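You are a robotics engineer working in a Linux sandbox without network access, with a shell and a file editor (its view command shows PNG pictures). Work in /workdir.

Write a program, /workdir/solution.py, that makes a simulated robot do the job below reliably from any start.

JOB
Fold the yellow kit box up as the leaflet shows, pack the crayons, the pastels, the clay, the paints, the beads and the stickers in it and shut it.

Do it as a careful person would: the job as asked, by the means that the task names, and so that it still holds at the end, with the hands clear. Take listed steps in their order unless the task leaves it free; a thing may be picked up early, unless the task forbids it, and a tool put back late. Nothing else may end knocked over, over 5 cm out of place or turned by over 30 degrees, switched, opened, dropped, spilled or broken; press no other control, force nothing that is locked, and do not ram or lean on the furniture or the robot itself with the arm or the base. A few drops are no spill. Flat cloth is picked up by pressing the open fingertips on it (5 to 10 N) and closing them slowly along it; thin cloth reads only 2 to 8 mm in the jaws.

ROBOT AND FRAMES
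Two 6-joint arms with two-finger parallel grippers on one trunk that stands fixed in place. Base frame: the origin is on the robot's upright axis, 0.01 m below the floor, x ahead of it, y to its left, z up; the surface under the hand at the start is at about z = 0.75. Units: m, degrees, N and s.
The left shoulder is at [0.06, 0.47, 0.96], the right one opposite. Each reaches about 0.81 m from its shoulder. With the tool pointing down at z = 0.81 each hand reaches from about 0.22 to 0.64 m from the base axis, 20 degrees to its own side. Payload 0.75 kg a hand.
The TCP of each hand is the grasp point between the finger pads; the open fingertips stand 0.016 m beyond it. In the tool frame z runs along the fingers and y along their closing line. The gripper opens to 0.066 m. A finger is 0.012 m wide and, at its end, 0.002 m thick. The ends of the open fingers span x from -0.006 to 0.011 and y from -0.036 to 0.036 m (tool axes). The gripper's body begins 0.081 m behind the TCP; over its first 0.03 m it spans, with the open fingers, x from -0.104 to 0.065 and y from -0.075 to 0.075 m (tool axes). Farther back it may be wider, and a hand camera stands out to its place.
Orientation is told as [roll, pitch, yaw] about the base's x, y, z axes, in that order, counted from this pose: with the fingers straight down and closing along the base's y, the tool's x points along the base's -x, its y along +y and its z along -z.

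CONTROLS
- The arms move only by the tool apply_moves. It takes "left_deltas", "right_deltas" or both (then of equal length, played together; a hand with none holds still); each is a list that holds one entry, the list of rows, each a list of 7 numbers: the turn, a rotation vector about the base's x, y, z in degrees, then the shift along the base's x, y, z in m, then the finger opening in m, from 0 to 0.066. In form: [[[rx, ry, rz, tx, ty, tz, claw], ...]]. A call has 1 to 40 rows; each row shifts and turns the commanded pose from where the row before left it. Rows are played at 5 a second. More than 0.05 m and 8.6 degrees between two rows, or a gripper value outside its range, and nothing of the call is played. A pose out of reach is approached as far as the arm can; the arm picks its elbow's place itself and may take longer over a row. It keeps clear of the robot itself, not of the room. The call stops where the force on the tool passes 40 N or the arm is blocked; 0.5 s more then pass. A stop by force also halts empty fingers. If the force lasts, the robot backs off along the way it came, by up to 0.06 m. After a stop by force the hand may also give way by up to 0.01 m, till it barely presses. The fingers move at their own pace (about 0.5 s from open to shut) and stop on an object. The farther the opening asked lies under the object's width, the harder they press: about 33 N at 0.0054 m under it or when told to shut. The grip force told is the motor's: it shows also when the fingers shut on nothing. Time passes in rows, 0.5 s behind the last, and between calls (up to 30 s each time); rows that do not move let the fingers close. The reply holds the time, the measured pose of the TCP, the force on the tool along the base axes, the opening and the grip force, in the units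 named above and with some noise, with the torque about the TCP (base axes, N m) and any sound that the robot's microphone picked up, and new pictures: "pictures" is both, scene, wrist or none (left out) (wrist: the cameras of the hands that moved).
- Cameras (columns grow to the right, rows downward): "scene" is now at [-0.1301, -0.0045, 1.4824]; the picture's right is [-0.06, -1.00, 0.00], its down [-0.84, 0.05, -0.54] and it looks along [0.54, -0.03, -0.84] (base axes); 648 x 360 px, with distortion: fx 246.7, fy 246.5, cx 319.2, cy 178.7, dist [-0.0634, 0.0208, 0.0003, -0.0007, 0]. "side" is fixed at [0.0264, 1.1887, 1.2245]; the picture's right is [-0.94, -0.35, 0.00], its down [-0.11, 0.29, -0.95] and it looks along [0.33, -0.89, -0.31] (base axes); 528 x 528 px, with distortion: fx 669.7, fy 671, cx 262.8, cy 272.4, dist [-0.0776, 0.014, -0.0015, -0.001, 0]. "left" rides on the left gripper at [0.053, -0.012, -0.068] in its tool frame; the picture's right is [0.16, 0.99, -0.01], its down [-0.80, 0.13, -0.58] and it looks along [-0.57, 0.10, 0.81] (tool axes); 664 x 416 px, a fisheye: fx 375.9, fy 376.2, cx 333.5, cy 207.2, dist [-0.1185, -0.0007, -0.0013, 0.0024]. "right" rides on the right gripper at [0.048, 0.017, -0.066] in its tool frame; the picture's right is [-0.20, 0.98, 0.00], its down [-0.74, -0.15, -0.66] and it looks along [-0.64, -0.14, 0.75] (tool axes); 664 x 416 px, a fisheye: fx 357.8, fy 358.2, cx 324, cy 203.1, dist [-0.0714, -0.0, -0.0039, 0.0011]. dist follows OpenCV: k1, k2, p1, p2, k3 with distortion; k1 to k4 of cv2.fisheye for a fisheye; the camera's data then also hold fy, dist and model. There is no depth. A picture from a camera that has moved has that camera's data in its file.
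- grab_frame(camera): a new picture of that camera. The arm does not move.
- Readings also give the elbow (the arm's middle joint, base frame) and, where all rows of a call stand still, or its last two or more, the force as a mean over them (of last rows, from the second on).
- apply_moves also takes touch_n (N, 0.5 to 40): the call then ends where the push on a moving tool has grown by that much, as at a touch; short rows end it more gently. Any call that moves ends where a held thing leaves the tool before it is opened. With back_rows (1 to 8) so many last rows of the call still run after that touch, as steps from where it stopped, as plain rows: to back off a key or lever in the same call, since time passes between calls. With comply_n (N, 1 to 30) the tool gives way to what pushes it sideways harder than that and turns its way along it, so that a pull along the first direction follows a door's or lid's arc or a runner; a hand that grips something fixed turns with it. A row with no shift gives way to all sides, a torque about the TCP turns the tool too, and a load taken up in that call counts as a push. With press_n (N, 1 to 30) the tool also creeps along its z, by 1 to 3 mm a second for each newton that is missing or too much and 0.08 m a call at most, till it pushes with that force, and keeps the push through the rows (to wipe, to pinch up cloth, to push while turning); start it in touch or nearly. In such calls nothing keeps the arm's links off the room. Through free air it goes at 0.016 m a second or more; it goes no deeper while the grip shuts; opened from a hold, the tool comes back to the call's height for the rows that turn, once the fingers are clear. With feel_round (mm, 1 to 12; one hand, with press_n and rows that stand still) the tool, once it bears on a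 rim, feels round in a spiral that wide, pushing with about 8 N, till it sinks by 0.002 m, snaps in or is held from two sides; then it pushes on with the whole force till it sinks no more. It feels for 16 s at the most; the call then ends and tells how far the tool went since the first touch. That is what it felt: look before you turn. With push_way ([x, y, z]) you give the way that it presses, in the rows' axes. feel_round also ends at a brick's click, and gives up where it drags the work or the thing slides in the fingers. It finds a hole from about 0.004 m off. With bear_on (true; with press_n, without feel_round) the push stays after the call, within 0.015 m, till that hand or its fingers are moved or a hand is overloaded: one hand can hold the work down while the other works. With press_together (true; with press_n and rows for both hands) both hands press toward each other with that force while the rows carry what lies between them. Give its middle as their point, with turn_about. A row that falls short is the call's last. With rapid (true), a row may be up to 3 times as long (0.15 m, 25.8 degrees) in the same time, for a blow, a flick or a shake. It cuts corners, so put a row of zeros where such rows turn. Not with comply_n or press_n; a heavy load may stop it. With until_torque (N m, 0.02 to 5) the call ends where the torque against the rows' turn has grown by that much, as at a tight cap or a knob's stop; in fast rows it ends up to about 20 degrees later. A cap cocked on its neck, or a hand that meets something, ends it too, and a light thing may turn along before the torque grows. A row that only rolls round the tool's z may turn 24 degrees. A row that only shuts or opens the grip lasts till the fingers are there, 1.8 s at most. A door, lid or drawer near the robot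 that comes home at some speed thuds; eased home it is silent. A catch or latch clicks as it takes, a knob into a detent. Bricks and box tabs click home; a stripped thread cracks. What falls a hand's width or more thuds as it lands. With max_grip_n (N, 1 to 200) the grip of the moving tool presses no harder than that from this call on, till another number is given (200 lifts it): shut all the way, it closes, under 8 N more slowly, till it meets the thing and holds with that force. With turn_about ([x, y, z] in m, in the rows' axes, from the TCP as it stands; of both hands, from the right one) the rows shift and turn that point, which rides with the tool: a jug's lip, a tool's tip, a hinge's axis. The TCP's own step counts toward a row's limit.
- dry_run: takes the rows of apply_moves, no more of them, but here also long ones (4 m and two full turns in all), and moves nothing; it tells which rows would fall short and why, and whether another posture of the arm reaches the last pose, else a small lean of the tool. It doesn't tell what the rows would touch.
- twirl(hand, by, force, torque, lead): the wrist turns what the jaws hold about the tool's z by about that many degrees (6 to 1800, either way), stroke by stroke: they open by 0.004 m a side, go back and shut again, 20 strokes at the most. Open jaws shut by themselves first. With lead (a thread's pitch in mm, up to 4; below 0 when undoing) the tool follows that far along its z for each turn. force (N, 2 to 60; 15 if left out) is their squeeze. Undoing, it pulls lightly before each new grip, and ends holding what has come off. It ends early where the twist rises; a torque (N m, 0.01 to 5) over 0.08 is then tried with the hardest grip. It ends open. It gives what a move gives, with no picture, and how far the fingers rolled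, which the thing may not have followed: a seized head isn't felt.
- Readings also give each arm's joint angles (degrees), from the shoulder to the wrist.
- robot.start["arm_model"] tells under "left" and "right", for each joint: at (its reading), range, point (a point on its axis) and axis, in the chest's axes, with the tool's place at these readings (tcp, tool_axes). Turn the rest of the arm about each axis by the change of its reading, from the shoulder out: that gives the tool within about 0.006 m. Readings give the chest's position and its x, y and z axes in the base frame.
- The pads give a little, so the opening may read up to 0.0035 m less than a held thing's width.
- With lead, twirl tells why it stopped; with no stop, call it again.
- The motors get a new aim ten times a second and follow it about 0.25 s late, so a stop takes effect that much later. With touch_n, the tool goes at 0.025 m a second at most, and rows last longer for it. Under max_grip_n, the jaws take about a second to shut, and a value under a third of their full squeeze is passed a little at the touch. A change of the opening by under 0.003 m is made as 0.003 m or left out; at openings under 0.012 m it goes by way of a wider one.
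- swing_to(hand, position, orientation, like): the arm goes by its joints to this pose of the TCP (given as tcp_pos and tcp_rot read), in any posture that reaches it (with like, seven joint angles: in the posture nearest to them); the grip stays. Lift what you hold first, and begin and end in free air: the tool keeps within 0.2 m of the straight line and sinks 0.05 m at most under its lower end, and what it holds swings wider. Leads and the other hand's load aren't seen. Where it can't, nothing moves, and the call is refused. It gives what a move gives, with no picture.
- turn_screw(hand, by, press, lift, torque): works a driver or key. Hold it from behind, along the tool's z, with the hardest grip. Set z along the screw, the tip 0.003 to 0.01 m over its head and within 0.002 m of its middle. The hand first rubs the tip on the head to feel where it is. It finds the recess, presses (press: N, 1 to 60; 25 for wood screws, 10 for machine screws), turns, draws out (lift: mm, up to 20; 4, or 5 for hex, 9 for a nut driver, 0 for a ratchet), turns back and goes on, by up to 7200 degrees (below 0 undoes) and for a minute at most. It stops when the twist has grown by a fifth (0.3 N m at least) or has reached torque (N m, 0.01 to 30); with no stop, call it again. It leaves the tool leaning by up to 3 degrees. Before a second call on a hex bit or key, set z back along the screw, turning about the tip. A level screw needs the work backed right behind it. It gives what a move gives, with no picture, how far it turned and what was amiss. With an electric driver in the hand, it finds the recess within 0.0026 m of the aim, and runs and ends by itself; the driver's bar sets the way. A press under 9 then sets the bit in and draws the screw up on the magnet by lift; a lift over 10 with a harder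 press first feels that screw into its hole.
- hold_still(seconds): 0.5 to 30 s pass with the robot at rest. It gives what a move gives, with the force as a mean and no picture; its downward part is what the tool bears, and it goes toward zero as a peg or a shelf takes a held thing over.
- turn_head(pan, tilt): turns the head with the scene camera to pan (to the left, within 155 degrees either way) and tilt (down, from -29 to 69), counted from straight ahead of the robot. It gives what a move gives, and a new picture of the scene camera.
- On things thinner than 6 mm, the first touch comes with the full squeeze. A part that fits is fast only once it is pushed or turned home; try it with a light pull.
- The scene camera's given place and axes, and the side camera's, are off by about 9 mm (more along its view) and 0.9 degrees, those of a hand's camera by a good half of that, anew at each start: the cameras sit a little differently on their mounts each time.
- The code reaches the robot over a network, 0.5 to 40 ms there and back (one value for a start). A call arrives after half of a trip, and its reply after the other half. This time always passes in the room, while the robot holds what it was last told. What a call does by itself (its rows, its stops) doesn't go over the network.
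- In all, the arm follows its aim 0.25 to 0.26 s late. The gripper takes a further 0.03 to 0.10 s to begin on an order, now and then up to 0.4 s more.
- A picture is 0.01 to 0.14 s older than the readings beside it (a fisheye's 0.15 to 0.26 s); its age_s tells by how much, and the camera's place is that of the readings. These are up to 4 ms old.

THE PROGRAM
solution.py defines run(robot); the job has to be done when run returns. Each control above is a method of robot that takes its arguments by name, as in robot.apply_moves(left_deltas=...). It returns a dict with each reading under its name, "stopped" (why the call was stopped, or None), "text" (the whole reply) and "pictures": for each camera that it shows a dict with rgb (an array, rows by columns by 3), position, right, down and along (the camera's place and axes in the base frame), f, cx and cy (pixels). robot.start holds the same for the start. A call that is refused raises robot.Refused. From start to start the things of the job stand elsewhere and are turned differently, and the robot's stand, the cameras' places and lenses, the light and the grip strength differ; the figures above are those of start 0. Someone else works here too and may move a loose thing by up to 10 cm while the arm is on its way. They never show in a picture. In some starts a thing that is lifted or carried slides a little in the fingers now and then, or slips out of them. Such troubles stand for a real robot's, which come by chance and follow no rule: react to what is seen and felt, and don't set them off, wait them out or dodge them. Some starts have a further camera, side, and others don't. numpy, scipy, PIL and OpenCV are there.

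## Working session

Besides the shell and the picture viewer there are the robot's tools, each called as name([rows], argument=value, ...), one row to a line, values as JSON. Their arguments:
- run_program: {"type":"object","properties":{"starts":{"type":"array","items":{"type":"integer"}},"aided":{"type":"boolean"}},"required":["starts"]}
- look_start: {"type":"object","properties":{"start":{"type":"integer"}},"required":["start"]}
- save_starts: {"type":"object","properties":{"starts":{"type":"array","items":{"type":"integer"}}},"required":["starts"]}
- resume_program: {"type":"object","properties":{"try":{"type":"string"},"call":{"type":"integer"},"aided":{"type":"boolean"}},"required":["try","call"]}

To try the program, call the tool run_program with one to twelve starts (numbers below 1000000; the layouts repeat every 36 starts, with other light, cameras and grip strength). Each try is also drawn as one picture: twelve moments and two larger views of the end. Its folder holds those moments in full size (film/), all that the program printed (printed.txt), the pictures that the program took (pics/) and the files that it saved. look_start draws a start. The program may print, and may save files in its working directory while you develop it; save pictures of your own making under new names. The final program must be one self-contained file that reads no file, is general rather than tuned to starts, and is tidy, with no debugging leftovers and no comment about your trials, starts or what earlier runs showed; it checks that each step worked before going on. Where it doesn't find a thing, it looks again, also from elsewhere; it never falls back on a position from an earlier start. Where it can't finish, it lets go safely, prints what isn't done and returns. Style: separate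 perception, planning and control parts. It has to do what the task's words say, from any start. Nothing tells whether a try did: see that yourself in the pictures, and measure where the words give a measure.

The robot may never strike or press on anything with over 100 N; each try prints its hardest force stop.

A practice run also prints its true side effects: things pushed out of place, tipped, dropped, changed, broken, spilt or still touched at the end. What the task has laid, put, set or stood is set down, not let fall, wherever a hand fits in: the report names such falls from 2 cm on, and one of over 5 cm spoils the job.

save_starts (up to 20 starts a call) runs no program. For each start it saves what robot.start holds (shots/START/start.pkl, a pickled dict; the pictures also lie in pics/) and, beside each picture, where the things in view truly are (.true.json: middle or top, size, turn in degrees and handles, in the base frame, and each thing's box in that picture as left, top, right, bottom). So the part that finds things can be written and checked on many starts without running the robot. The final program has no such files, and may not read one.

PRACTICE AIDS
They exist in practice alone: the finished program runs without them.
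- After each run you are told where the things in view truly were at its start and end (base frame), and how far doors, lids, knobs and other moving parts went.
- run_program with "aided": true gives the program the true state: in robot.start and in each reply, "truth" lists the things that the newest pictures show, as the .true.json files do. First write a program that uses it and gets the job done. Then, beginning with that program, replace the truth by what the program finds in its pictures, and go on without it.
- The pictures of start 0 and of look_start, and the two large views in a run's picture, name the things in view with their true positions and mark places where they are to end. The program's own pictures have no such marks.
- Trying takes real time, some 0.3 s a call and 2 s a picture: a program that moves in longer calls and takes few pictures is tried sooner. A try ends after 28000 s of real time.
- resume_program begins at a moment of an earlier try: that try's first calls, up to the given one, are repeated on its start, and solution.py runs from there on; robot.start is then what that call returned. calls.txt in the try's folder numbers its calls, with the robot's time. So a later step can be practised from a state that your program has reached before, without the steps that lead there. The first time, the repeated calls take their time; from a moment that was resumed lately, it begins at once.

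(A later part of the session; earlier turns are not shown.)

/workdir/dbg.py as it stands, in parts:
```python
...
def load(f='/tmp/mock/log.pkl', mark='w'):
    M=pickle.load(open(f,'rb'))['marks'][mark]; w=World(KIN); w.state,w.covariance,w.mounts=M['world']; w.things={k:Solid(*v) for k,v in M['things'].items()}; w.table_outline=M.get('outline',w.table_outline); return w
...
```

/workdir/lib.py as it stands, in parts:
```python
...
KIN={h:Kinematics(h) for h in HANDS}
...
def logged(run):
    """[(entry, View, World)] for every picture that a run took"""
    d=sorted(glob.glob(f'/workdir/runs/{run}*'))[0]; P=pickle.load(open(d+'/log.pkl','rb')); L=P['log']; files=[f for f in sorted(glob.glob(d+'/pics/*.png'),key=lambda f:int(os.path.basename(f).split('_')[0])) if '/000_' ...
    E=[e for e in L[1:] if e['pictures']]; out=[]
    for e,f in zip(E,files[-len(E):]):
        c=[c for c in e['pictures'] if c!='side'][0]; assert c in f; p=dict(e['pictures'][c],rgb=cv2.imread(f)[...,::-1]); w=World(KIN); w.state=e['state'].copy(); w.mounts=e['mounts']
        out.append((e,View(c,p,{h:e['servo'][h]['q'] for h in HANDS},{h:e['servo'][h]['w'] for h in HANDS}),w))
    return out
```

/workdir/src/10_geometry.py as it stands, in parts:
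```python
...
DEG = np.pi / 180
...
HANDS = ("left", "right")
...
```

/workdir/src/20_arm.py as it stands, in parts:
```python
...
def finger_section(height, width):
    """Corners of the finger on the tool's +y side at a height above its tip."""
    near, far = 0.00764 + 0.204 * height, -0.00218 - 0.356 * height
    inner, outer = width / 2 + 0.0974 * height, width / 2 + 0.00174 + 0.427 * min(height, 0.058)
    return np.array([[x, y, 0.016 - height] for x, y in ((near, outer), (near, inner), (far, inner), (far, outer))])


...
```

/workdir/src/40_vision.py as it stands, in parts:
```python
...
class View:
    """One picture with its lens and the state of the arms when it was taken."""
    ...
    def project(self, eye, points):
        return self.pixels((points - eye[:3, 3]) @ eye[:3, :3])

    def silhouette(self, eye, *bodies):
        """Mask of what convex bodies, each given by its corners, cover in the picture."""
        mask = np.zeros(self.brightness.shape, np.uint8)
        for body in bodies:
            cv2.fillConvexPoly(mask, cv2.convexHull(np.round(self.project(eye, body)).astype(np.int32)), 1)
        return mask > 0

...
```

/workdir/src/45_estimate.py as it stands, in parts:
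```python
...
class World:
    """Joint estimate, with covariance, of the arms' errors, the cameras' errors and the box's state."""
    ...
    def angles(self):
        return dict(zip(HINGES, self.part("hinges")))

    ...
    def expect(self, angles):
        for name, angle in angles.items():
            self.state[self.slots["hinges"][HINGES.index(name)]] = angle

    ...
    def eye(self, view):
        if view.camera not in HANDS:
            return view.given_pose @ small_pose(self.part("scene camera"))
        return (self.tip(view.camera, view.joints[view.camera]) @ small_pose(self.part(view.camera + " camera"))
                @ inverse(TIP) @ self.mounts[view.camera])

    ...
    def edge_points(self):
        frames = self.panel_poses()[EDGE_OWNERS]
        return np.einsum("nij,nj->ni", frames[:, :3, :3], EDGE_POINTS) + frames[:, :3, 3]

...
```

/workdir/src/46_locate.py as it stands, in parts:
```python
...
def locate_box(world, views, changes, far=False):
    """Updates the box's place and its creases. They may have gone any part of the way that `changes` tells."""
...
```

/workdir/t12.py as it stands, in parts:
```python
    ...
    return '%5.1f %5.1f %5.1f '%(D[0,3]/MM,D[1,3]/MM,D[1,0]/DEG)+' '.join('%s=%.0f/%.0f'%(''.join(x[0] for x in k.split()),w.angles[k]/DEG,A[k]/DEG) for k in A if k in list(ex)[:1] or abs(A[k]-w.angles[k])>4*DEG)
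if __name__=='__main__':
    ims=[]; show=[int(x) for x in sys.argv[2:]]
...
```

```bash
cd /workdir && cat src/46_locate.py src/40_vision.py
```

```text
# ======================================================================================
# Perception: the box while it is being folded
# ======================================================================================
SHRINK = 2


def box_mask(view, eye, points, shrink=1):
    """What the panels, given by their edge points, cover in a picture."""
    return view.cover(eye, np.split(points, np.flatnonzero(np.diff(EDGE_OWNERS)) + 1), shrink)


def match_silhouette(view, eye, poses, reach):
    """Finds the edges and creases at which the folded box shows against the table."""
    frames = poses[EDGE_OWNERS]
    points = np.einsum("nij,nj->ni", frames[:, :3, :3], EDGE_POINTS) + frames[:, :3, 3]
    outwards, faces = np.einsum("nij,nj->ni", frames[:, :3, :3], EDGE_OUTWARDS), frames[:, :3, 2]
    covered = box_mask(view, eye, points)
    pixels, normals = view.edge_pixels(eye, points, cross(faces, outwards), outwards)
    facing = np.sign(np.sum((view.project(eye, points + MM * faces) - pixels) * normals, 1))
    points = points + CARD / 2 * facing[:, None] * faces
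    pixels = view.project(eye, points)
    profiles = Profiles(pixels, normals, reach)
    card, table = profiles.flanks(view.backdrop)
    found, offsets = profiles.peak(profiles.slope(view.rgb[..., 2]), (card > 0.5) & (table < -0.5))
    found &= sample(covered, pixels[:, None] + normals[:, None] * [[2], [4], [reach + 3]]).max(1) == 0
    return points[found], EDGE_OWNERS[found], (pixels + normals * offsets[:, None])[found], normals[found]


def locate_box(world, views, changes, far=False):
    """Updates the box's place and its creases. They may have gone any part of the way that `changes` tells."""
    eyes = [world.eye(view) for view in views]
    rim = np.concatenate(np.linspace(world.table_outline, np.roll(world.table_outline, 1, 0), 30, axis=1)[::-1])
    backdrops = [view.backdrop[::SHRINK, ::SHRINK] * view.cover(eye, [rim], SHRINK) for view, eye in zip(views, eyes)]
    expected, change = world.state, np.zeros(len(world.state))
    change[world.slots["hinges"]] = [changes.get(name, 0) for name in HINGES]

    def overlap(state):
        world.state = state
        points, surprise = world.edge_points(), np.abs(state - expected)[world.slots["hinges"]].max() / DEG
        return sum(np.vdot(backdrop, box_mask(view, eye, points, SHRINK))
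                   for view, eye, backdrop in zip(views, eyes, backdrops)) - 2 * surprise

    place = world.slots["box"][2:5]
    best = max(expected + np.outer(np.arange(-1, 0.25, 0.1), change), key=overlap)
    for slot in np.flatnonzero(np.abs(change) > 20 * DEG):
        best = max(best + np.outer(np.arange(-0.3, 0.25, 0.1), change * np.eye(len(best))[slot]), key=overlap)
    strides = np.r_[np.eye(len(best))[place] * [[5], [1], [1]], [8 * change]]
    for size in MM * np.array([32, 16, 8, 4, 2][0 if far else 3:]):
        for _ in range(12):
            start, best = best, max([best, *(best + size * strides), *(best - size * strides)], key=overlap)
            if best is start:
                break
    world.state = best
    spreads = np.full(len(best), 1e-6)
    spreads[place] = 3 * DEG, 10 * MM, 10 * MM
    spreads[world.slots["hinges"]] += [2 * DEG * (abs(angle) > 3 * DEG and name not in world.locked) for name, angle in world.angles.items()]
    world.covariance = np.diag((spreads + 0.1 * np.abs(change)) ** 2)
    return world.refine(views, match_silhouette, (8, 6, 4, 3, 3))


# ======================================================================================
# Perception: pictures
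# ======================================================================================
Pack = namedtuple("Pack", "size hue saturation")
PACKS = {"crayons": Pack(MM * np.array([87, 51.5, 18]), 5, 0.68), "pastels": Pack(MM * np.array([75, 43, 19]), 214, 0.62),
         "clay": Pack(MM * np.array([70, 36, 21]), 128, 0.56), "paints": Pack(MM * np.array([62, 32, 18]), 27, 0.7),
         "beads": Pack(MM * np.array([48, 36, 21]), 333, 0.42), "stickers": Pack(MM * np.array([52, 40, 16]), 272, 0.42)}
COLOURS = [*PACKS, "table", "card", "grey", "dark"]


def tint(hue, saturation):
    return saturation * np.exp(1j * DEG * hue)


class View:
    """One picture with its lens and the state of the arms when it was taken."""

    def __init__(self, camera, picture, joints, widths):
        self.camera, self.lens, self.joints, self.widths = camera, picture, joints, widths
        self.rgb = cv2.GaussianBlur(np.asarray(picture["rgb"], np.float32), (0, 0), 0.8)
        self.brightness = self.rgb.mean(2)
        self.warmth = self.rgb[..., 0] - self.rgb[..., 2]
        self.yellowness = self.warmth / (3 * self.brightness + 30)
        left, _, right = np.linalg.svd(np.stack([picture[axis] for axis in ("right", "down", "along")], 1))
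        self.given_pose = pose(picture["position"], left @ right)

    @cached_property
    def chroma(self):
        """Each pixel's saturation and hue as one complex number."""
        hue, saturation, _ = cv2.split(cv2.cvtColor(self.rgb / 255, cv2.COLOR_RGB2HSV))
        return tint(hue, saturation)

    @cached_property
    def tints(self):
        """The chroma of each of COLOURS in this picture's light."""
        hue, saturation = np.angle(self.chroma, deg=True) % 360, np.abs(self.chroma)

        def typical(first, last, least, default):
            chosen = (hue > first) & (hue < last) & (saturation > least) & (self.brightness > 55)
            return (np.median(hue[chosen]), np.median(saturation[chosen])) if chosen.mean() > 0.01 else default

        table, card = typical(140, 245, 0.13, (200, 0.3)), typical(34, 65, 0.45, (44, 0.68))
        tints = {name: tint(pack.hue, pack.saturation) for name, pack in PACKS.items()}
        tints.update(table=tint(table[0], min(table[1], 0.48)), card=tint(*card), grey=0)
        tints.update(pastels=tint(214, max(0.58, abs(tints["table"]) + 0.26)), paints=tint(card[0] - 15, card[1]))
        return tints

    @cached_property
    def labels(self):
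        """For each pixel, the number of the nearest of COLOURS."""
        nearest = np.argmin([np.abs(self.chroma - each) for each in self.tints.values()], 0)
        return np.where(self.rgb.max(2) > 33, nearest, COLOURS.index("dark"))

    def mask(self, *colours):
        return np.isin(self.labels, [COLOURS.index(colour) for colour in colours]).astype(np.float32)

    @cached_property
    def backdrop(self):
        """+1 where the picture shows card, -1 where it shows the table."""
        return (self.yellowness > 0.12) - self.mask("table")

    def pixels(self, local):
        """Where points given in the camera's frame show in the picture."""
        k = self.lens["dist"]
        if self.lens["model"] == "fisheye":
            radius = np.hypot(local[..., 0], local[..., 1]) + 1e-12
            angle = np.minimum(np.arctan2(radius, local[..., 2]), 1.5)
            square = angle ** 2
            scale = angle * (1 + square * (k[0] + square * (k[1] + square * (k[2] + square * k[3])))) / radius
            x, y = local[..., 0] * scale, local[..., 1] * scale
        else:
            depth = np.maximum(local[..., 2], 1e-3)
            a, b = local[..., 0] / depth, local[..., 1] / depth
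            square = np.minimum(a * a + b * b, 4)
            scale = 1 + square * (k[0] + square * (k[1] + square * k[4]))
            x = a * scale + 2 * k[2] * a * b + k[3] * (square + 2 * a * a)
            y = b * scale + k[2] * (square + 2 * b * b) + 2 * k[3] * a * b
        return np.stack([self.lens["f"] * x + self.lens["cx"], self.lens["fy"] * y + self.lens["cy"]], -1)

    def project(self, eye, points):
        return self.pixels((points - eye[:3, 3]) @ eye[:3, :3])

    def silhouette(self, eye, *bodies):
        """Mask of what convex bodies, each given by its corners, cover in the picture."""
        mask = np.zeros(self.brightness.shape, np.uint8)
        for body in bodies:
            cv2.fillConvexPoly(mask, cv2.convexHull(np.round(self.project(eye, body)).astype(np.int32)), 1)
        return mask > 0

    def cover(self, eye, outlines, shrink=1):
        """Mask of what flat shapes, each given by closely spaced points, cover in the picture."""
        mask = np.zeros(self.brightness[::shrink, ::shrink].shape, np.uint8)
        pixels = np.round(16 / shrink * self.project(eye, np.concatenate(outlines))).astype(np.int32)
        for outline in np.split(pixels, np.cumsum([len(outline) for outline in outlines])[:-1]):
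            cv2.fillPoly(mask, [outline], 1, shift=4)
        return mask

    def edge_pixels(self, eye, points, tangents, outwards):
        """Pixels of points on an edge, and the edge's outward normals in the picture."""
        pixels = self.project(eye, points)
        along = self.project(eye, points + MM * tangents) - pixels
        normals = unit(along[..., ::-1] * [1, -1])
        facing = np.sum((self.project(eye, points + MM * outwards) - pixels) * normals, -1, keepdims=True)
        return pixels, normals * np.where(facing < 0, -1, 1)


def sample(image, pixels):
    grid = np.asarray(pixels, np.float32)
    if grid.ndim == 2:
        return sample(image, grid[:, None])[:, 0]
    if not grid.size:
        return np.zeros(grid.shape[:2] + image.shape[2:], image.dtype)
    return cv2.remap(image, grid, None, cv2.INTER_LINEAR, borderValue=0)


class Profiles:
    """Short lines across an expected edge, sampled every half pixel."""

    def __init__(self, pixels, normals, reach):
        steps = np.arange(-reach - 3, reach + 3.1, 0.5)
        self.offsets = steps[6:-6]
        self.grid = pixels[:, None] + normals[:, None] * steps[None, :, None]

    def flanks(self, image):
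        values = sample(image, self.grid)
        return values[:, :-12], values[:, 12:]

    def slope(self, image):
        values = sample(image, self.grid)
        return values[:, 8:-4] - values[:, 4:-8]

    def peak(self, strength, allowed):
        """Which lines have an allowed peak, and its offset in pixels."""
        rows = np.arange(len(strength))
        best = np.clip(np.argmax(strength * allowed, 1), 1, strength.shape[1] - 2)
        before, top, after = (strength[rows, best + shift] for shift in (-1, 0, 1))
        found = allowed[rows, best] & (top >= before) & (top >= after) & (top > 0)
        return found, self.offsets[best] + 0.25 * (before - after) / np.minimum(before - 2 * top + after, -1e-6)


def finger_edges(width):
    """The fingers' outline as the hand's own camera sees it: points, tangents, outward directions."""
    sections = np.array([finger_section(height, width) for height in np.arange(0.002, 0.04, 0.0015)])
    end = np.linspace([-0.001, width / 2, 0.016], [0.005, width / 2, 0.016], 12)
    points, tangents, outwards = [end], [np.tile(X, (12, 1))], [np.tile(Z, (12, 1))]
    for corner in (0, 2):
        points.append(sections[:, corner])
        tangents.append(unit(np.gradient(sections[:, corner], axis=0)))
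        outwards.append(unit(sections[:, corner] - sections.mean(1)))
    return [np.concatenate(part + [half * [1, -1, 1] for half in part]) for part in (points, tangents, outwards)]


def fit_mount(view, mount):
    """Corrects a hand camera's pose in the tool frame by the outline of the open fingers."""
    edges = finger_edges(view.widths[view.camera])
    value = view.rgb.max(2)
    _, normals = view.edge_pixels(mount, *edges)
    shifts = MM * np.mgrid[-12:13, -12:13, -24:25:3].reshape(3, -1).T
    pixels = view.pixels(transform(inverse(mount), edges[0][::3]) - shifts[:, None])
    soft = cv2.GaussianBlur(np.log(value + 20), (0, 0), 2)
    contrast = sample(soft, pixels + 4 * normals[::3]) - sample(soft, pixels - 4 * normals[::3])
    twist = np.r_[0, 0, 0, shifts[np.argmax(contrast.sum(1))]]
    prior = np.diag(np.repeat([0.3 * DEG, 10 * MM], 3) ** -2.0)
    for reach in (10, 6, 4, 3, 3):
        pixels, normals = view.edge_pixels(mount @ small_pose(twist), *edges)
        profiles = Profiles(pixels, normals, reach)
        inside, outside = profiles.flanks(value)
        found, offsets = profiles.peak(profiles.slope(value), (inside < 0.6 * outside) & (inside < 90))
        slopes = np.stack([np.sum((view.project(mount @ small_pose(twist + step), edges[0]) - pixels) * normals, 1)
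                           for step in 1e-6 * np.eye(6)], 1) / 1e-6
        weighted = slopes.T * found / np.hypot(1, 4 * offsets / reach)
        twist += np.linalg.solve(weighted @ slopes + prior, weighted @ (offsets * found) - prior @ twist)
    return mount @ small_pose(twist)
```

```bash
cd /workdir && cat > sv.py <<'E'
# survey cases from logs
from lib import *
def cases(pat):
    for d in sorted(glob.glob(f'/workdir/runs/{pat}')):
        P=pickle.load(open(d+'/log.pkl','rb')); L=P['log']
        files=[f for f in sorted(glob.glob(d+'/pics/*.png'),key=lambda f:int(os.path.basename(f).split('_')[0])) if '/000_' not in f and 'side' not in f]
        E=[e for e in L[1:] if e['pictures']]; files=files[-len(E):]
        M=next(iter(P['marks'].values()),None)
        for k,e in enumerate(E):
            if 'survey' in e and 'true' in e and M:
                j=k
                while 'scene' not in E[j]['pictures']: j-=1
                yield dict(run=os.path.basename(d),n=e['n'],E=E[j:k+1],files=files[j:k+1],outline=M['outline'],survey=e['survey'],true=e['true'],mounts=e['mounts'])
def view_of(e,f):
    c=[c for c in e['pictures'] if c!='side'][0]; assert c in f
    return View(c,dict(e['pictures'][c],rgb=cv2.imread(f)[...,::-1]),{h:e['servo'][h]['q'] for h in HANDS},{h:e['servo'][h]['w'] for h in HANDS})
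def setup(c):
    w=World(KIN); s0,expected,before,busy,locked=c['survey']; w.state=s0.copy(); w.mounts=c['mounts']; w.table_outline=c['outline']; w.locked=locked
    return w,[view_of(e,f) for e,f in zip(c['E'],c['files'])]
def solve(c,w,V):
    _,expected,before,busy,_=c['survey']
    expected={n:a*DEG for n,a in (expected or {}).items()}; changes={n:a-before[n] for n,a in expected.items()}
    w.expect(expected); angles=w.angles; locate_box(w,V[:1],changes,far=True); w.expect(angles); return locate_box(w,V[1:] or V,changes)
def overlay(w,v,points=True):
    im=np.ascontiguousarray(v.lens['rgb'][...,::-1])
    if points:
        for p in v.project(w.eye(v),w.edge_points()): cv2.circle(im,tuple(np.round(p).astype(int)),1,(0,0,255),-1)
    return cv2.copyMakeBorder(im,0,416-im.shape[0],0,664-im.shape[1],0)
def short(n): return ''.join(x[0] for x in n.split())
if __name__=='__main__':
    rows=[]
    for a in sys.argv[1:]:
        run,n=a.split(':'); c=[c for c in cases(run) if c['n']==int(n)][0]; w,V=setup(c); solve(c,w,V)
        print(a,{short(k):(round(w.angles[k]/DEG),round(c['true'][1].get(k,np.nan)/DEG,0)) for k in c['survey'][1] or ()})
        rows.append(np.hstack([overlay(w,v) for v in (V+V)[:3]]))
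    im=np.vstack(rows); cv2.imwrite('v/m.png',cv2.resize(im,None,fx=.8,fy=.8,interpolation=cv2.INTER_AREA))
E
python3 sv.py 061_start5:72 061_start21:150 061_start0:312
```

```text
061_start5:72 {'rs': (54, nan), 'rfe': (-10, nan), 'rbe': (-10, -0.0)}
061_start21:150 {'lfe': (52, 76.0)}
061_start0:312 {'lf': (27, 46.0)}
```

View /workdir/v/m.png

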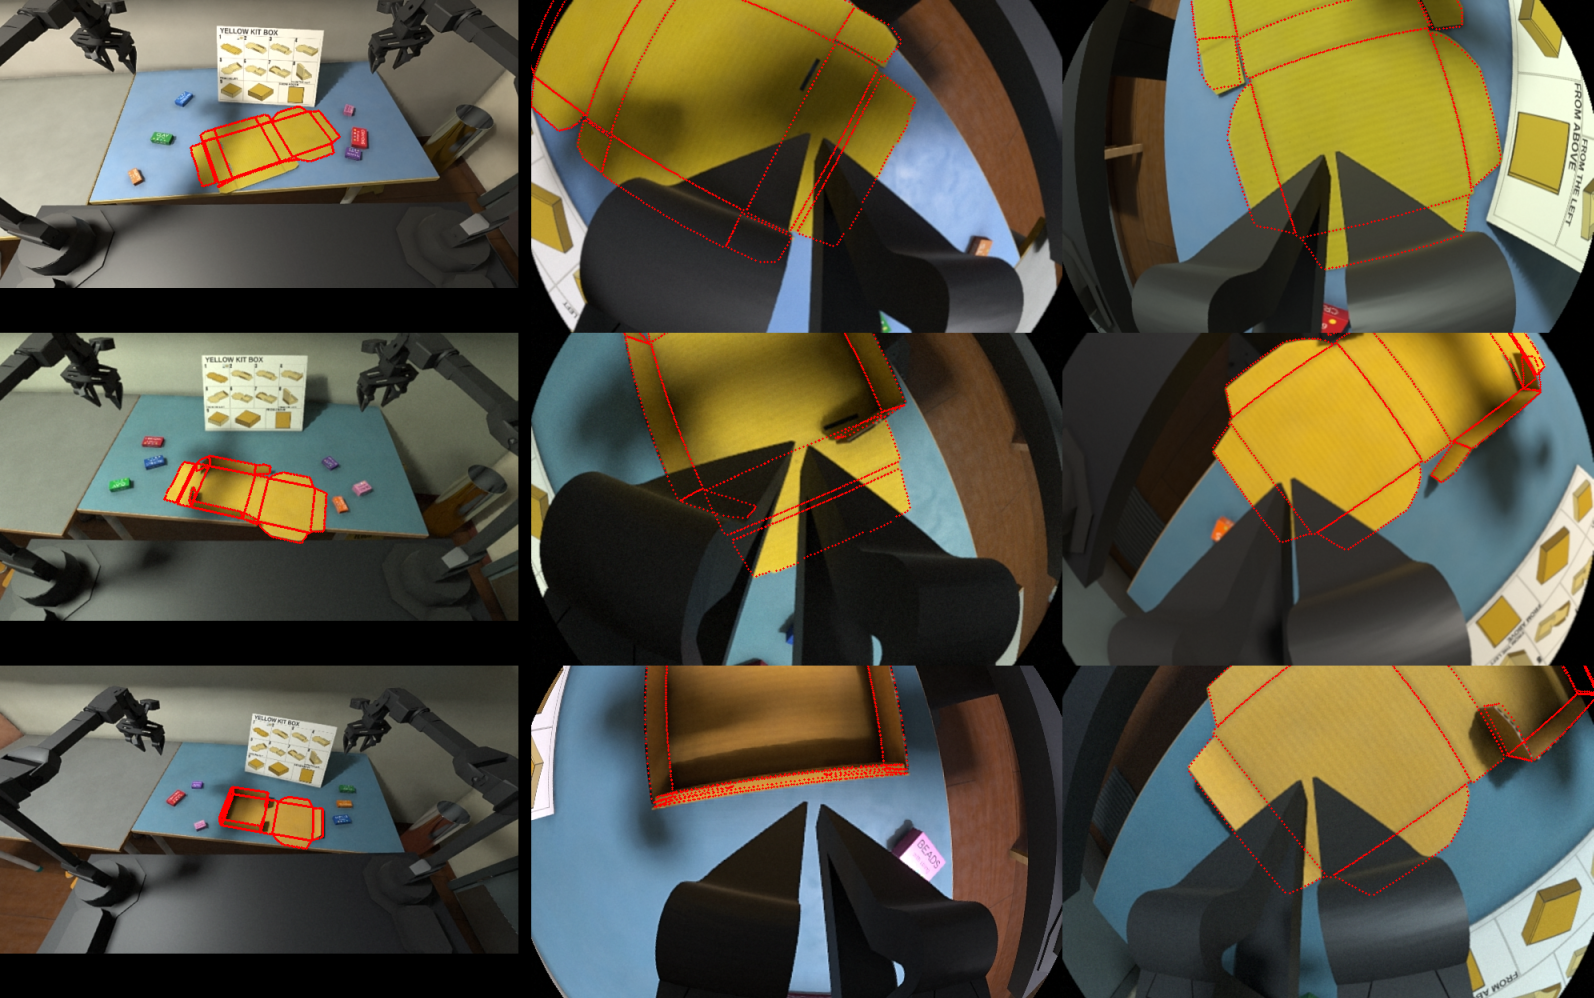

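```bash
cd /workdir && sed -n 60,213p src/45_estimate.py; sed -n 1,80p src/30_box.py; grep -n "def finger_section" -A32 src/20_arm.py
```

```text
        shoulder = pose(self.kinematics[hand].shoulder)
        return shoulder @ small_pose(self.part(hand + " base")) @ inverse(shoulder)

    def tip(self, hand, q):
        """True pose of the fingertips at the given joint readings."""
        return self.base(hand) @ self.kinematics[hand].forward(q + self.part(hand + " joints")) @ TIP

    def joints_for(self, hand, tip, near=None):
        """The joint readings at which the fingertips truly have this pose."""
        return self.kinematics[hand].solve(inverse(self.base(hand)) @ tip @ inverse(TIP), near) - self.part(hand + " joints")

    def eye(self, view):
        if view.camera not in HANDS:
            return view.given_pose @ small_pose(self.part("scene camera"))
        return (self.tip(view.camera, view.joints[view.camera]) @ small_pose(self.part(view.camera + " camera"))
                @ inverse(TIP) @ self.mounts[view.camera])

    def panel_poses(self):
        return self.box @ np.array(list(panel_frames(self.angles).values()))

    def edge_points(self):
        frames = self.panel_poses()[EDGE_OWNERS]
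        return np.einsum("nij,nj->ni", frames[:, :3, :3], EDGE_POINTS) + frames[:, :3, 3]

    def move_box(self, motion):
        box = motion @ self.box
        self.state[self.slots["box"][2:5]] = np.arctan2(box[1, 0], box[0, 0]), box[0, 3], box[1, 3]

    def twists(self, measure, slots):
        """How the poses that `measure` returns move with each state variable, as 4x4 rates."""
        back = np.linalg.inv(measure())
        rates = []
        for slot in slots:
            self.state[slot] += 1e-6
            rates.append((measure() @ back - np.eye(4)) / 1e-6)
            self.state[slot] -= 1e-6
        return np.array(rates)

    def camera_slots(self, view):
        kinds = ("joints", "base", "camera") if view.camera in HANDS else ("camera",)
        return np.concatenate([self.slots[f"{view.camera} {kind}"] for kind in kinds])

    def refine(self, views, match, reaches, guesses=None):
        """Fits the state to the box's edges in the views; returns the number of edge points that agree."""
        size = len(self.state)
        start, slack = self.state.copy(), np.zeros((len(views), 6))
        prior = np.diag(np.r_[np.zeros(size), np.tile(self.VIEW_SPREAD, len(views)) ** -2.0])
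        prior[:size, :size] = np.linalg.inv(self.covariance)
        box_slots = np.r_[self.slots["box"], self.slots["hinges"]]
        for round_number, reach in enumerate(reaches):
            information = prior.copy()
            pull = prior @ np.r_[start - self.state, -slack.ravel()]
            poses, box_rates, agreeing = self.panel_poses(), self.twists(self.panel_poses, box_slots), []
            for number, view in enumerate(views):
                eye = self.eye(view) @ small_pose(slack[number])
                guessed = guesses is not None and round_number < len(reaches) // 2
                points, owners, seen, normals = match(view, self.box @ guesses[number] if guessed else eye, poses, reach)
                pixels = view.project(eye, points)
                errors = np.sum((seen - pixels) * normals, 1)
                gradient = np.stack([np.sum((view.project(eye, points + 1e-5 * axis) - pixels) * normals, 1)
                                     for axis in (X, Y, Z)], 1) / 1e-5
                full = np.c_[points, np.ones(len(points))]
                slopes = np.zeros((len(points), len(pull)))
                slopes[:, box_slots] = np.einsum("ni,knij,nj->nk", gradient, box_rates[:, owners, :3], full)
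                slots = self.camera_slots(view)
                eye_rates = self.twists(lambda: self.eye(view), slots)
                slopes[:, slots] = -np.einsum("ni,kij,nj->nk", gradient, eye_rates[:, :3], full)
                slopes[:, size + 6 * number:size + 6 * number + 6] = -np.c_[
                    cross(points - eye[:3, 3], gradient) @ eye[:3, :3], gradient @ eye[:3, :3]]
                scale = 50 if guessed else reach / 3
                weighted = slopes.T / (1 + (errors / scale) ** 2)
                information += weighted @ slopes
                pull += weighted @ errors
                agreeing.append(int(np.sum(np.abs(errors) < 1.2)))
            step = np.linalg.solve(information, pull)
            self.state += step[:size]
            slack += step[size:].reshape(-1, 6)
        self.covariance = np.linalg.inv(information)[:size, :size]
        return agreeing


def match_outline(view, eye, poses, reach):
    """Finds the cut edges where the card shows against the table."""
    frames = poses[EDGE_OWNERS]
    points = np.einsum("nij,nj->ni", frames[:, :3, :3], EDGE_POINTS) + frames[:, :3, 3]
    outwards = np.einsum("nij,nj->ni", frames[:, :3, :3], EDGE_OUTWARDS)
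    faces, sight = frames[:, :3, 2], eye[:3, 3] - points
    towards = np.sign(np.sum(faces * sight, 1)) * np.where(np.sum(outwards * sight, 1) > 0, -0.2, 0.5)
    points = points + faces * CARD * towards[:, None]
    pixels, normals = view.edge_pixels(eye, points, cross(faces, outwards), outwards)
    profiles = Profiles(pixels, normals, reach)
    card, table = profiles.flanks(view.yellowness)
    inside, outside = profiles.flanks(view.brightness)
    allowed = ((card > 0.14) & (table < 0.06) & (inside > 45) & (outside > 40)
               & (outside > 0.45 * inside) & (inside > 0.55 * outside))
    found, offsets = profiles.peak(-profiles.slope(view.warmth), allowed)
    found &= BLANK_RIM
    return points[found], EDGE_OWNERS[found], (pixels + normals * offsets[:, None])[found], normals[found]


def card_evidence(view, blur):
    """+1 where the picture shows card, -1 where it shows something else that is lit, else 0."""
    evidence = np.where(view.brightness > 45, np.where(view.yellowness > 0.14, 1, -1), 0)
    return cv2.GaussianBlur(evidence.astype(np.float32), (0, 0), blur)


def outline_probes():
    """Points just inside and just outside the flat blank, and the evidence expected at them."""
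    points, outwards = EDGE_POINTS[BLANK_RIM][::4], EDGE_OUTWARDS[BLANK_RIM][::4]
    return np.r_[points - 0.01 * outwards, points + 0.01 * outwards], np.repeat([1.0, -1.0], len(points))


def plan_pixels(view, eye, height):
    """Where the cells of a level plan of the table show in a picture."""
    return view.project(eye, np.dstack([PLAN, np.full(PLAN.shape[:2], height)]))


def search_plan(plan, probes, expected, yaws):
    """Where a pattern of probes best finds what it expects: (score, x, y, yaw)."""
    best = (-np.inf,)
    for yaw in DEG * np.array(yaws):
        kernel = np.zeros((201, 201), np.float32)
        cells = np.round((probes @ rotation(Z * yaw).T)[:, :2] / CELL).astype(int) + 100
        np.add.at(kernel, tuple(cells.T), expected / len(expected))
        scores = cv2.filter2D(plan, -1, kernel, borderType=cv2.BORDER_CONSTANT)
        best = max(best, (scores.max(), *PLAN[np.unravel_index(np.argmax(scores), scores.shape)], yaw))
    return best


def search_blank(view, eye):
    """Rough place of the flat blank on the table: (score, x, y, yaw)."""
    plan = sample(card_evidence(view, 1), plan_pixels(view, eye, TABLE_GUESS))
    return search_plan(plan, *outline_probes(), range(0, 360, 2))


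def align_to_blank(view, eye):
    """A camera's pose in the frame of the flat blank, from a guess that may be degrees off."""
    probes, expected = outline_probes()
    turns = DEG * np.mgrid[-12:13, -12:13, -8:9:2].reshape(3, -1).T
    pixels = view.pixels(transform(inverse(eye), probes) @ Rotation.from_rotvec(turns).as_matrix())
    eye = eye @ pose(axes=rotation(turns[np.argmax(sample(card_evidence(view, 3), pixels) @ expected)]))
    flat = np.tile(np.eye(4), (len(PANELS), 1, 1))
    damping = np.diag(np.repeat([1 * DEG, 5 * MM], 3) ** -2.0)
    for reach in (16, 16, 12, 12, 8, 8, 5, 3):
        points, _, seen, normals = match_outline(view, eye, flat, reach)
        pixels = view.project(eye, points)
        errors = np.sum((seen - pixels) * normals, 1)
        slopes = np.stack([np.sum((view.project(eye @ small_pose(step), points) - pixels) * normals, 1)
                           for step in 1e-6 * np.eye(6)], 1) / 1e-6
        weighted = slopes.T / (1 + (2 * errors / reach) ** 2)
        eye = eye @ small_pose(np.linalg.solve(weighted @ slopes + damping, weighted @ errors))
    return eye


# ======================================================================================
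# Model of the box: origin under the middle of its floor, x to its right side, y to its back
# ======================================================================================
CARD = 0.003
HALF_WIDTH, HALF_DEPTH, WALL, LID = 0.0965, 0.0915, 0.05, 0.1746
EAR_CREASE = 0.0883
Panel = namedtuple("Panel", "parent pivot axis outline creases")


def make_panels():
    """The blank's panels as they lie flat. `creases` numbers the outline's edges that are not cut."""
    def symmetric(half):
        return half + [(-x, y) for x, y in half[::-1]]

    panels = {
        "floor": Panel(None, (0, 0), X, symmetric([(0.0965, -0.0915), (0.0965, 0.0915)]), (0, 1, 2, 3)),
        "front wall": Panel("floor", (0, -0.0915), -X, symmetric([(0.097, -0.1415), (0.097, -0.0915)]), (1, 3)),
        "wall top": Panel("front wall", (0, -0.1415), -X, symmetric([(0.094, -0.1485), (0.094, -0.1415)]), (1, 3)),
        "inner wall": Panel("wall top", (0, -0.1485), -X, symmetric(
            [(0.036, -0.195), (0.038, -0.1975), (0.068, -0.1975), (0.07, -0.195), (0.0905, -0.195),
             (0.0935, -0.1485)]), (5,)),
        "back wall": Panel("floor", (0, 0.0915), X, symmetric([(0.097, 0.0915), (0.097, 0.1417)]), (1, 3)),
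        "lid": Panel("back wall", (0, 0.1417), X, symmetric([(0.094, 0.1417), (0.094, 0.3148)]), (0, 1, 2, 3)),
        "lid flap": Panel("lid", (0, 0.3148), X, symmetric([(0.09, 0.3148), (0.0785, 0.357)]), (3,)),
    }
    sided = {
        "side": Panel("floor", (0.0965, 0), -Y, [(0.0965, -0.0883), (0.1465, -0.0883), (0.1465, 0.0883),
                                                 (0.0965, 0.0883)], (0, 2, 3)),
        "front ear": Panel("side", (0.122, -0.0883), -X, [(0.1, -0.0883), (0.1, -0.1465), (0.135, -0.1465),
                                                          (0.1447, -0.127), (0.1447, -0.0883)], (4,)),
        "back ear": Panel("side", (0.122, 0.0883), X, [(0.145, 0.0883), (0.145, 0.125), (0.135, 0.1445),
                                                       (0.1, 0.1445), (0.1, 0.0883)], (4,)),
        "lid wing": Panel("lid", (0.092, 0.228), -Y, [(0.094, 0.147), (0.108, 0.153), (0.122, 0.168),
                                                      (0.1365, 0.193), (0.1367, 0.291), (0.094, 0.3088)], (5,)),
    }
    for side, sign in (("right", 1), ("left", -1)):
        for name, panel in sided.items():
            panels[f"{side} {name}"] = Panel(
                f"{side} side" if panel.parent == "side" else panel.parent, (sign * panel.pivot[0], panel.pivot[1]),
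                panel.axis * [1, sign, 1], [(sign * x, y) for x, y in panel.outline], panel.creases)
    return {name: panel._replace(pivot=np.array([*panel.pivot, CARD / 2]),
                                 outline=np.array([[x, y, CARD / 2] for x, y in panel.outline]))
            for name, panel in panels.items()}


PANELS = make_panels()
NAMES = list(PANELS)
HINGES = NAMES[1:]
FLAT_SOLIDS = {name: Solid(pose((panel.outline.min(0) + panel.outline.max(0)) / 2), np.ptp(panel.outline, axis=0) + CARD * Z)
               for name, panel in PANELS.items()}


def panel_frames(angles):
    """For each panel, the pose that carries it from the flat blank to its folded place."""
    frames = {"floor": np.eye(4)}
    for name in HINGES:
        panel = PANELS[name]
        frames[name] = frames[panel.parent] @ turn_about(panel.pivot, panel.axis, angles.get(name, 0.0))
    return frames


def sample_edges(step=0.004):
    """Points along the panels' edges: place, outward direction, the panel's number and whether the edge is cut."""
    samples = []
    for number, panel in enumerate(PANELS.values()):
        for edge, (start, end) in enumerate(zip(panel.outline, np.roll(panel.outline, -1, 0))):
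            length = np.linalg.norm(end - start)
            outward = cross(unit(end - start), Z)
            outward *= np.sign(outward @ (start - panel.outline.mean(0)))
            if length >= 0.008:
                samples += [(start + unit(end - start) * along, outward, number, edge not in panel.creases)
                            for along in np.linspace(0.003, length - 0.003, max(1, int(length / step)))]
    return [np.array(column) for column in zip(*samples)]


EDGE_POINTS, EDGE_OUTWARDS, EDGE_OWNERS, EDGE_CUT = sample_edges()
SLIT = (np.abs(np.abs(EDGE_POINTS[:, 0]) - 0.0985) < 0.002) & (np.abs(EDGE_POINTS[:, 1]) < 0.146)
BLANK_RIM = EDGE_CUT & ~SLIT


87:def finger_section(height, width):
88-    """Corners of the finger on the tool's +y side at a height above its tip."""
89-    near, far = 0.00764 + 0.204 * height, -0.00218 - 0.356 * height
90-    inner, outer = width / 2 + 0.0974 * height, width / 2 + 0.00174 + 0.427 * min(height, 0.058)
91-    return np.array([[x, y, 0.016 - height] for x, y in ((near, outer), (near, inner), (far, inner), (far, outer))])
92-
93-
94-FINGER = MM * np.array([(2.4, 2, 12, 5), (1.6, 4.5, 2, 8), (6, 8, -12, 8), (-5, 8, -12, 8), (9, 12, -27, 10),
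95-                        (-11, 12, -27, 10), (12, 16, -44, 13), (-15, 16, -44, 13)])
96-FINGER_SPHERES = 2 * len(FINGER)
97-BODY = MM * np.array([(x, y, -80, 19) for x in (-11, 13) for y in (-60, -30, 0, 30, 60)]
98-                     + [(-5, 0, -112, 36), (-5, 0, -152, 36), (0, 0, -200, 45), (-50, 0, -120, 20), (-82, 0, -108, 29)])
99-FINGER_EDGES = np.concatenate([finger_section(height, 0) - TIP[:3, 3] for height in np.arange(0, 0.06, MM)])
100-
101-
102-def hand_spheres(widths, mount):
103-    """For each opening, spheres around the fingers, the gripper's body and its camera, in the tool frame."""
104-    shut = np.r_[FINGER, FINGER * [1, -1, 1, 1], BODY, [[*(mount[:3, 3] - 0.008 * mount[:3, 2]), 0.017]]]
105-    spheres = np.tile(shut, (len(widths), 1, 1))
106-    spheres[:, :FINGER_SPHERES, 1] += np.outer(widths, np.repeat([0.5, -0.5], len(FINGER)))
107-    return spheres
108-
109-
```

```bash
cd /workdir && sed -n 1,58p src/45_estimate.py | grep -v '^$' && cat > d1.py <<'E'
from sv import *
rows=[]
for a in ('061_start5:72','061_start0:312'):
    run,n=a.split(':'); c=[c for c in cases(run) if c['n']==int(n)][0]; w,V=setup(c)
    ims=[]
    for v in V[1:]:
        wd=v.widths[v.camera]; m=w.mounts[v.camera]
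        f=np.concatenate([finger_section(h,wd) for h in np.arange(0,0.061,0.01)])
        base=np.array([(x,wd/2+y,z) for x,z in ((0.021,-0.052),(0.018,-0.042),(-0.02,-0.042),(-0.02,-0.07),(0.021,-0.07)) for y in np.arange(0,0.061,0.01)])
        s=v.silhouette(m,f,base,f*[1,-1,1],base*[1,-1,1]); im=overlay(w,v,False); im[s]=im[s]//2+(0,0,90); ims.append(im)
    rows.append(np.hstack(ims))
cv2.imwrite('v/m.png',cv2.resize(np.vstack(rows),None,fx=.6,fy=.6))
E
python3 d1.py
```

```text
# ======================================================================================
# Perception: where the arms, the cameras and the box truly are
# ======================================================================================
TABLE_GUESS = 0.745
CELL = 0.004
PLAN = np.mgrid[0:1:CELL, -0.8:0.8:CELL].transpose(1, 2, 0)
class World:
    """Joint estimate, with covariance, of the arms' errors, the cameras' errors and the box's state."""
    SPREADS = {
        **{f"{hand} joints": DEG * np.array([1, 1, 1, 2.5, 2.5, 2.5]) for hand in HANDS},
        **{f"{hand} base": np.repeat([0.4 * DEG, 3 * MM], 3) for hand in HANDS},
        **{f"{hand} camera": np.repeat([0.2 * DEG, 0.2 * MM], 3) for hand in HANDS},
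        "scene camera": np.array([0.7 * DEG] * 3 + [6 * MM, 6 * MM, 14 * MM]),
        "box": np.array([0.02 * DEG, 0.02 * DEG, 3 * DEG, 20 * MM, 20 * MM, 12 * MM]),
        "hinges": np.full(len(HINGES), 0.01 * DEG),
    }
    VIEW_SPREAD = np.repeat([0.12 * DEG, 0.5 * MM], 3)
    def __init__(self, kinematics):
        self.kinematics, self.mounts, self.things, self.slots = kinematics, {}, {}, {}
        self.locked = []  # creases that cannot move any more
        self.table_outline = np.array([[0, -1, 0], [1, -1, 0], [1, 1, 0], [0, 1, 0]])
        size = 0
        for name, spread in self.SPREADS.items():
            self.slots[name] = np.arange(size, size + len(spread))
            size += len(spread)
        self.state = np.zeros(size)
        self.covariance = np.diag(np.concatenate(list(self.SPREADS.values())) ** 2)
    def part(self, name):
        return self.state[self.slots[name]]
    @property
    def box(self):
        roll, pitch, yaw, *position = self.part("box")
        return pose(position, rotation(Z * yaw) @ rotation([roll, pitch, 0]))
    @property
    def angles(self):
        return dict(zip(HINGES, self.part("hinges")))
    @property
    def table(self):
        return self.part("box")[5]
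    def expect(self, angles):
        for name, angle in angles.items():
            self.state[self.slots["hinges"][HINGES.index(name)]] = angle
    def solids(self, angles):
        """The box's panels, with some of its angles changed, and the other things on the table."""
        box, frames = self.box, panel_frames({**self.angles, **angles})
        return {**{name: Solid(box @ frames[name] @ flat.pose, flat.size) for name, flat in FLAT_SOLIDS.items()},
                **self.things, "base plate": BASE_PLATE}
```

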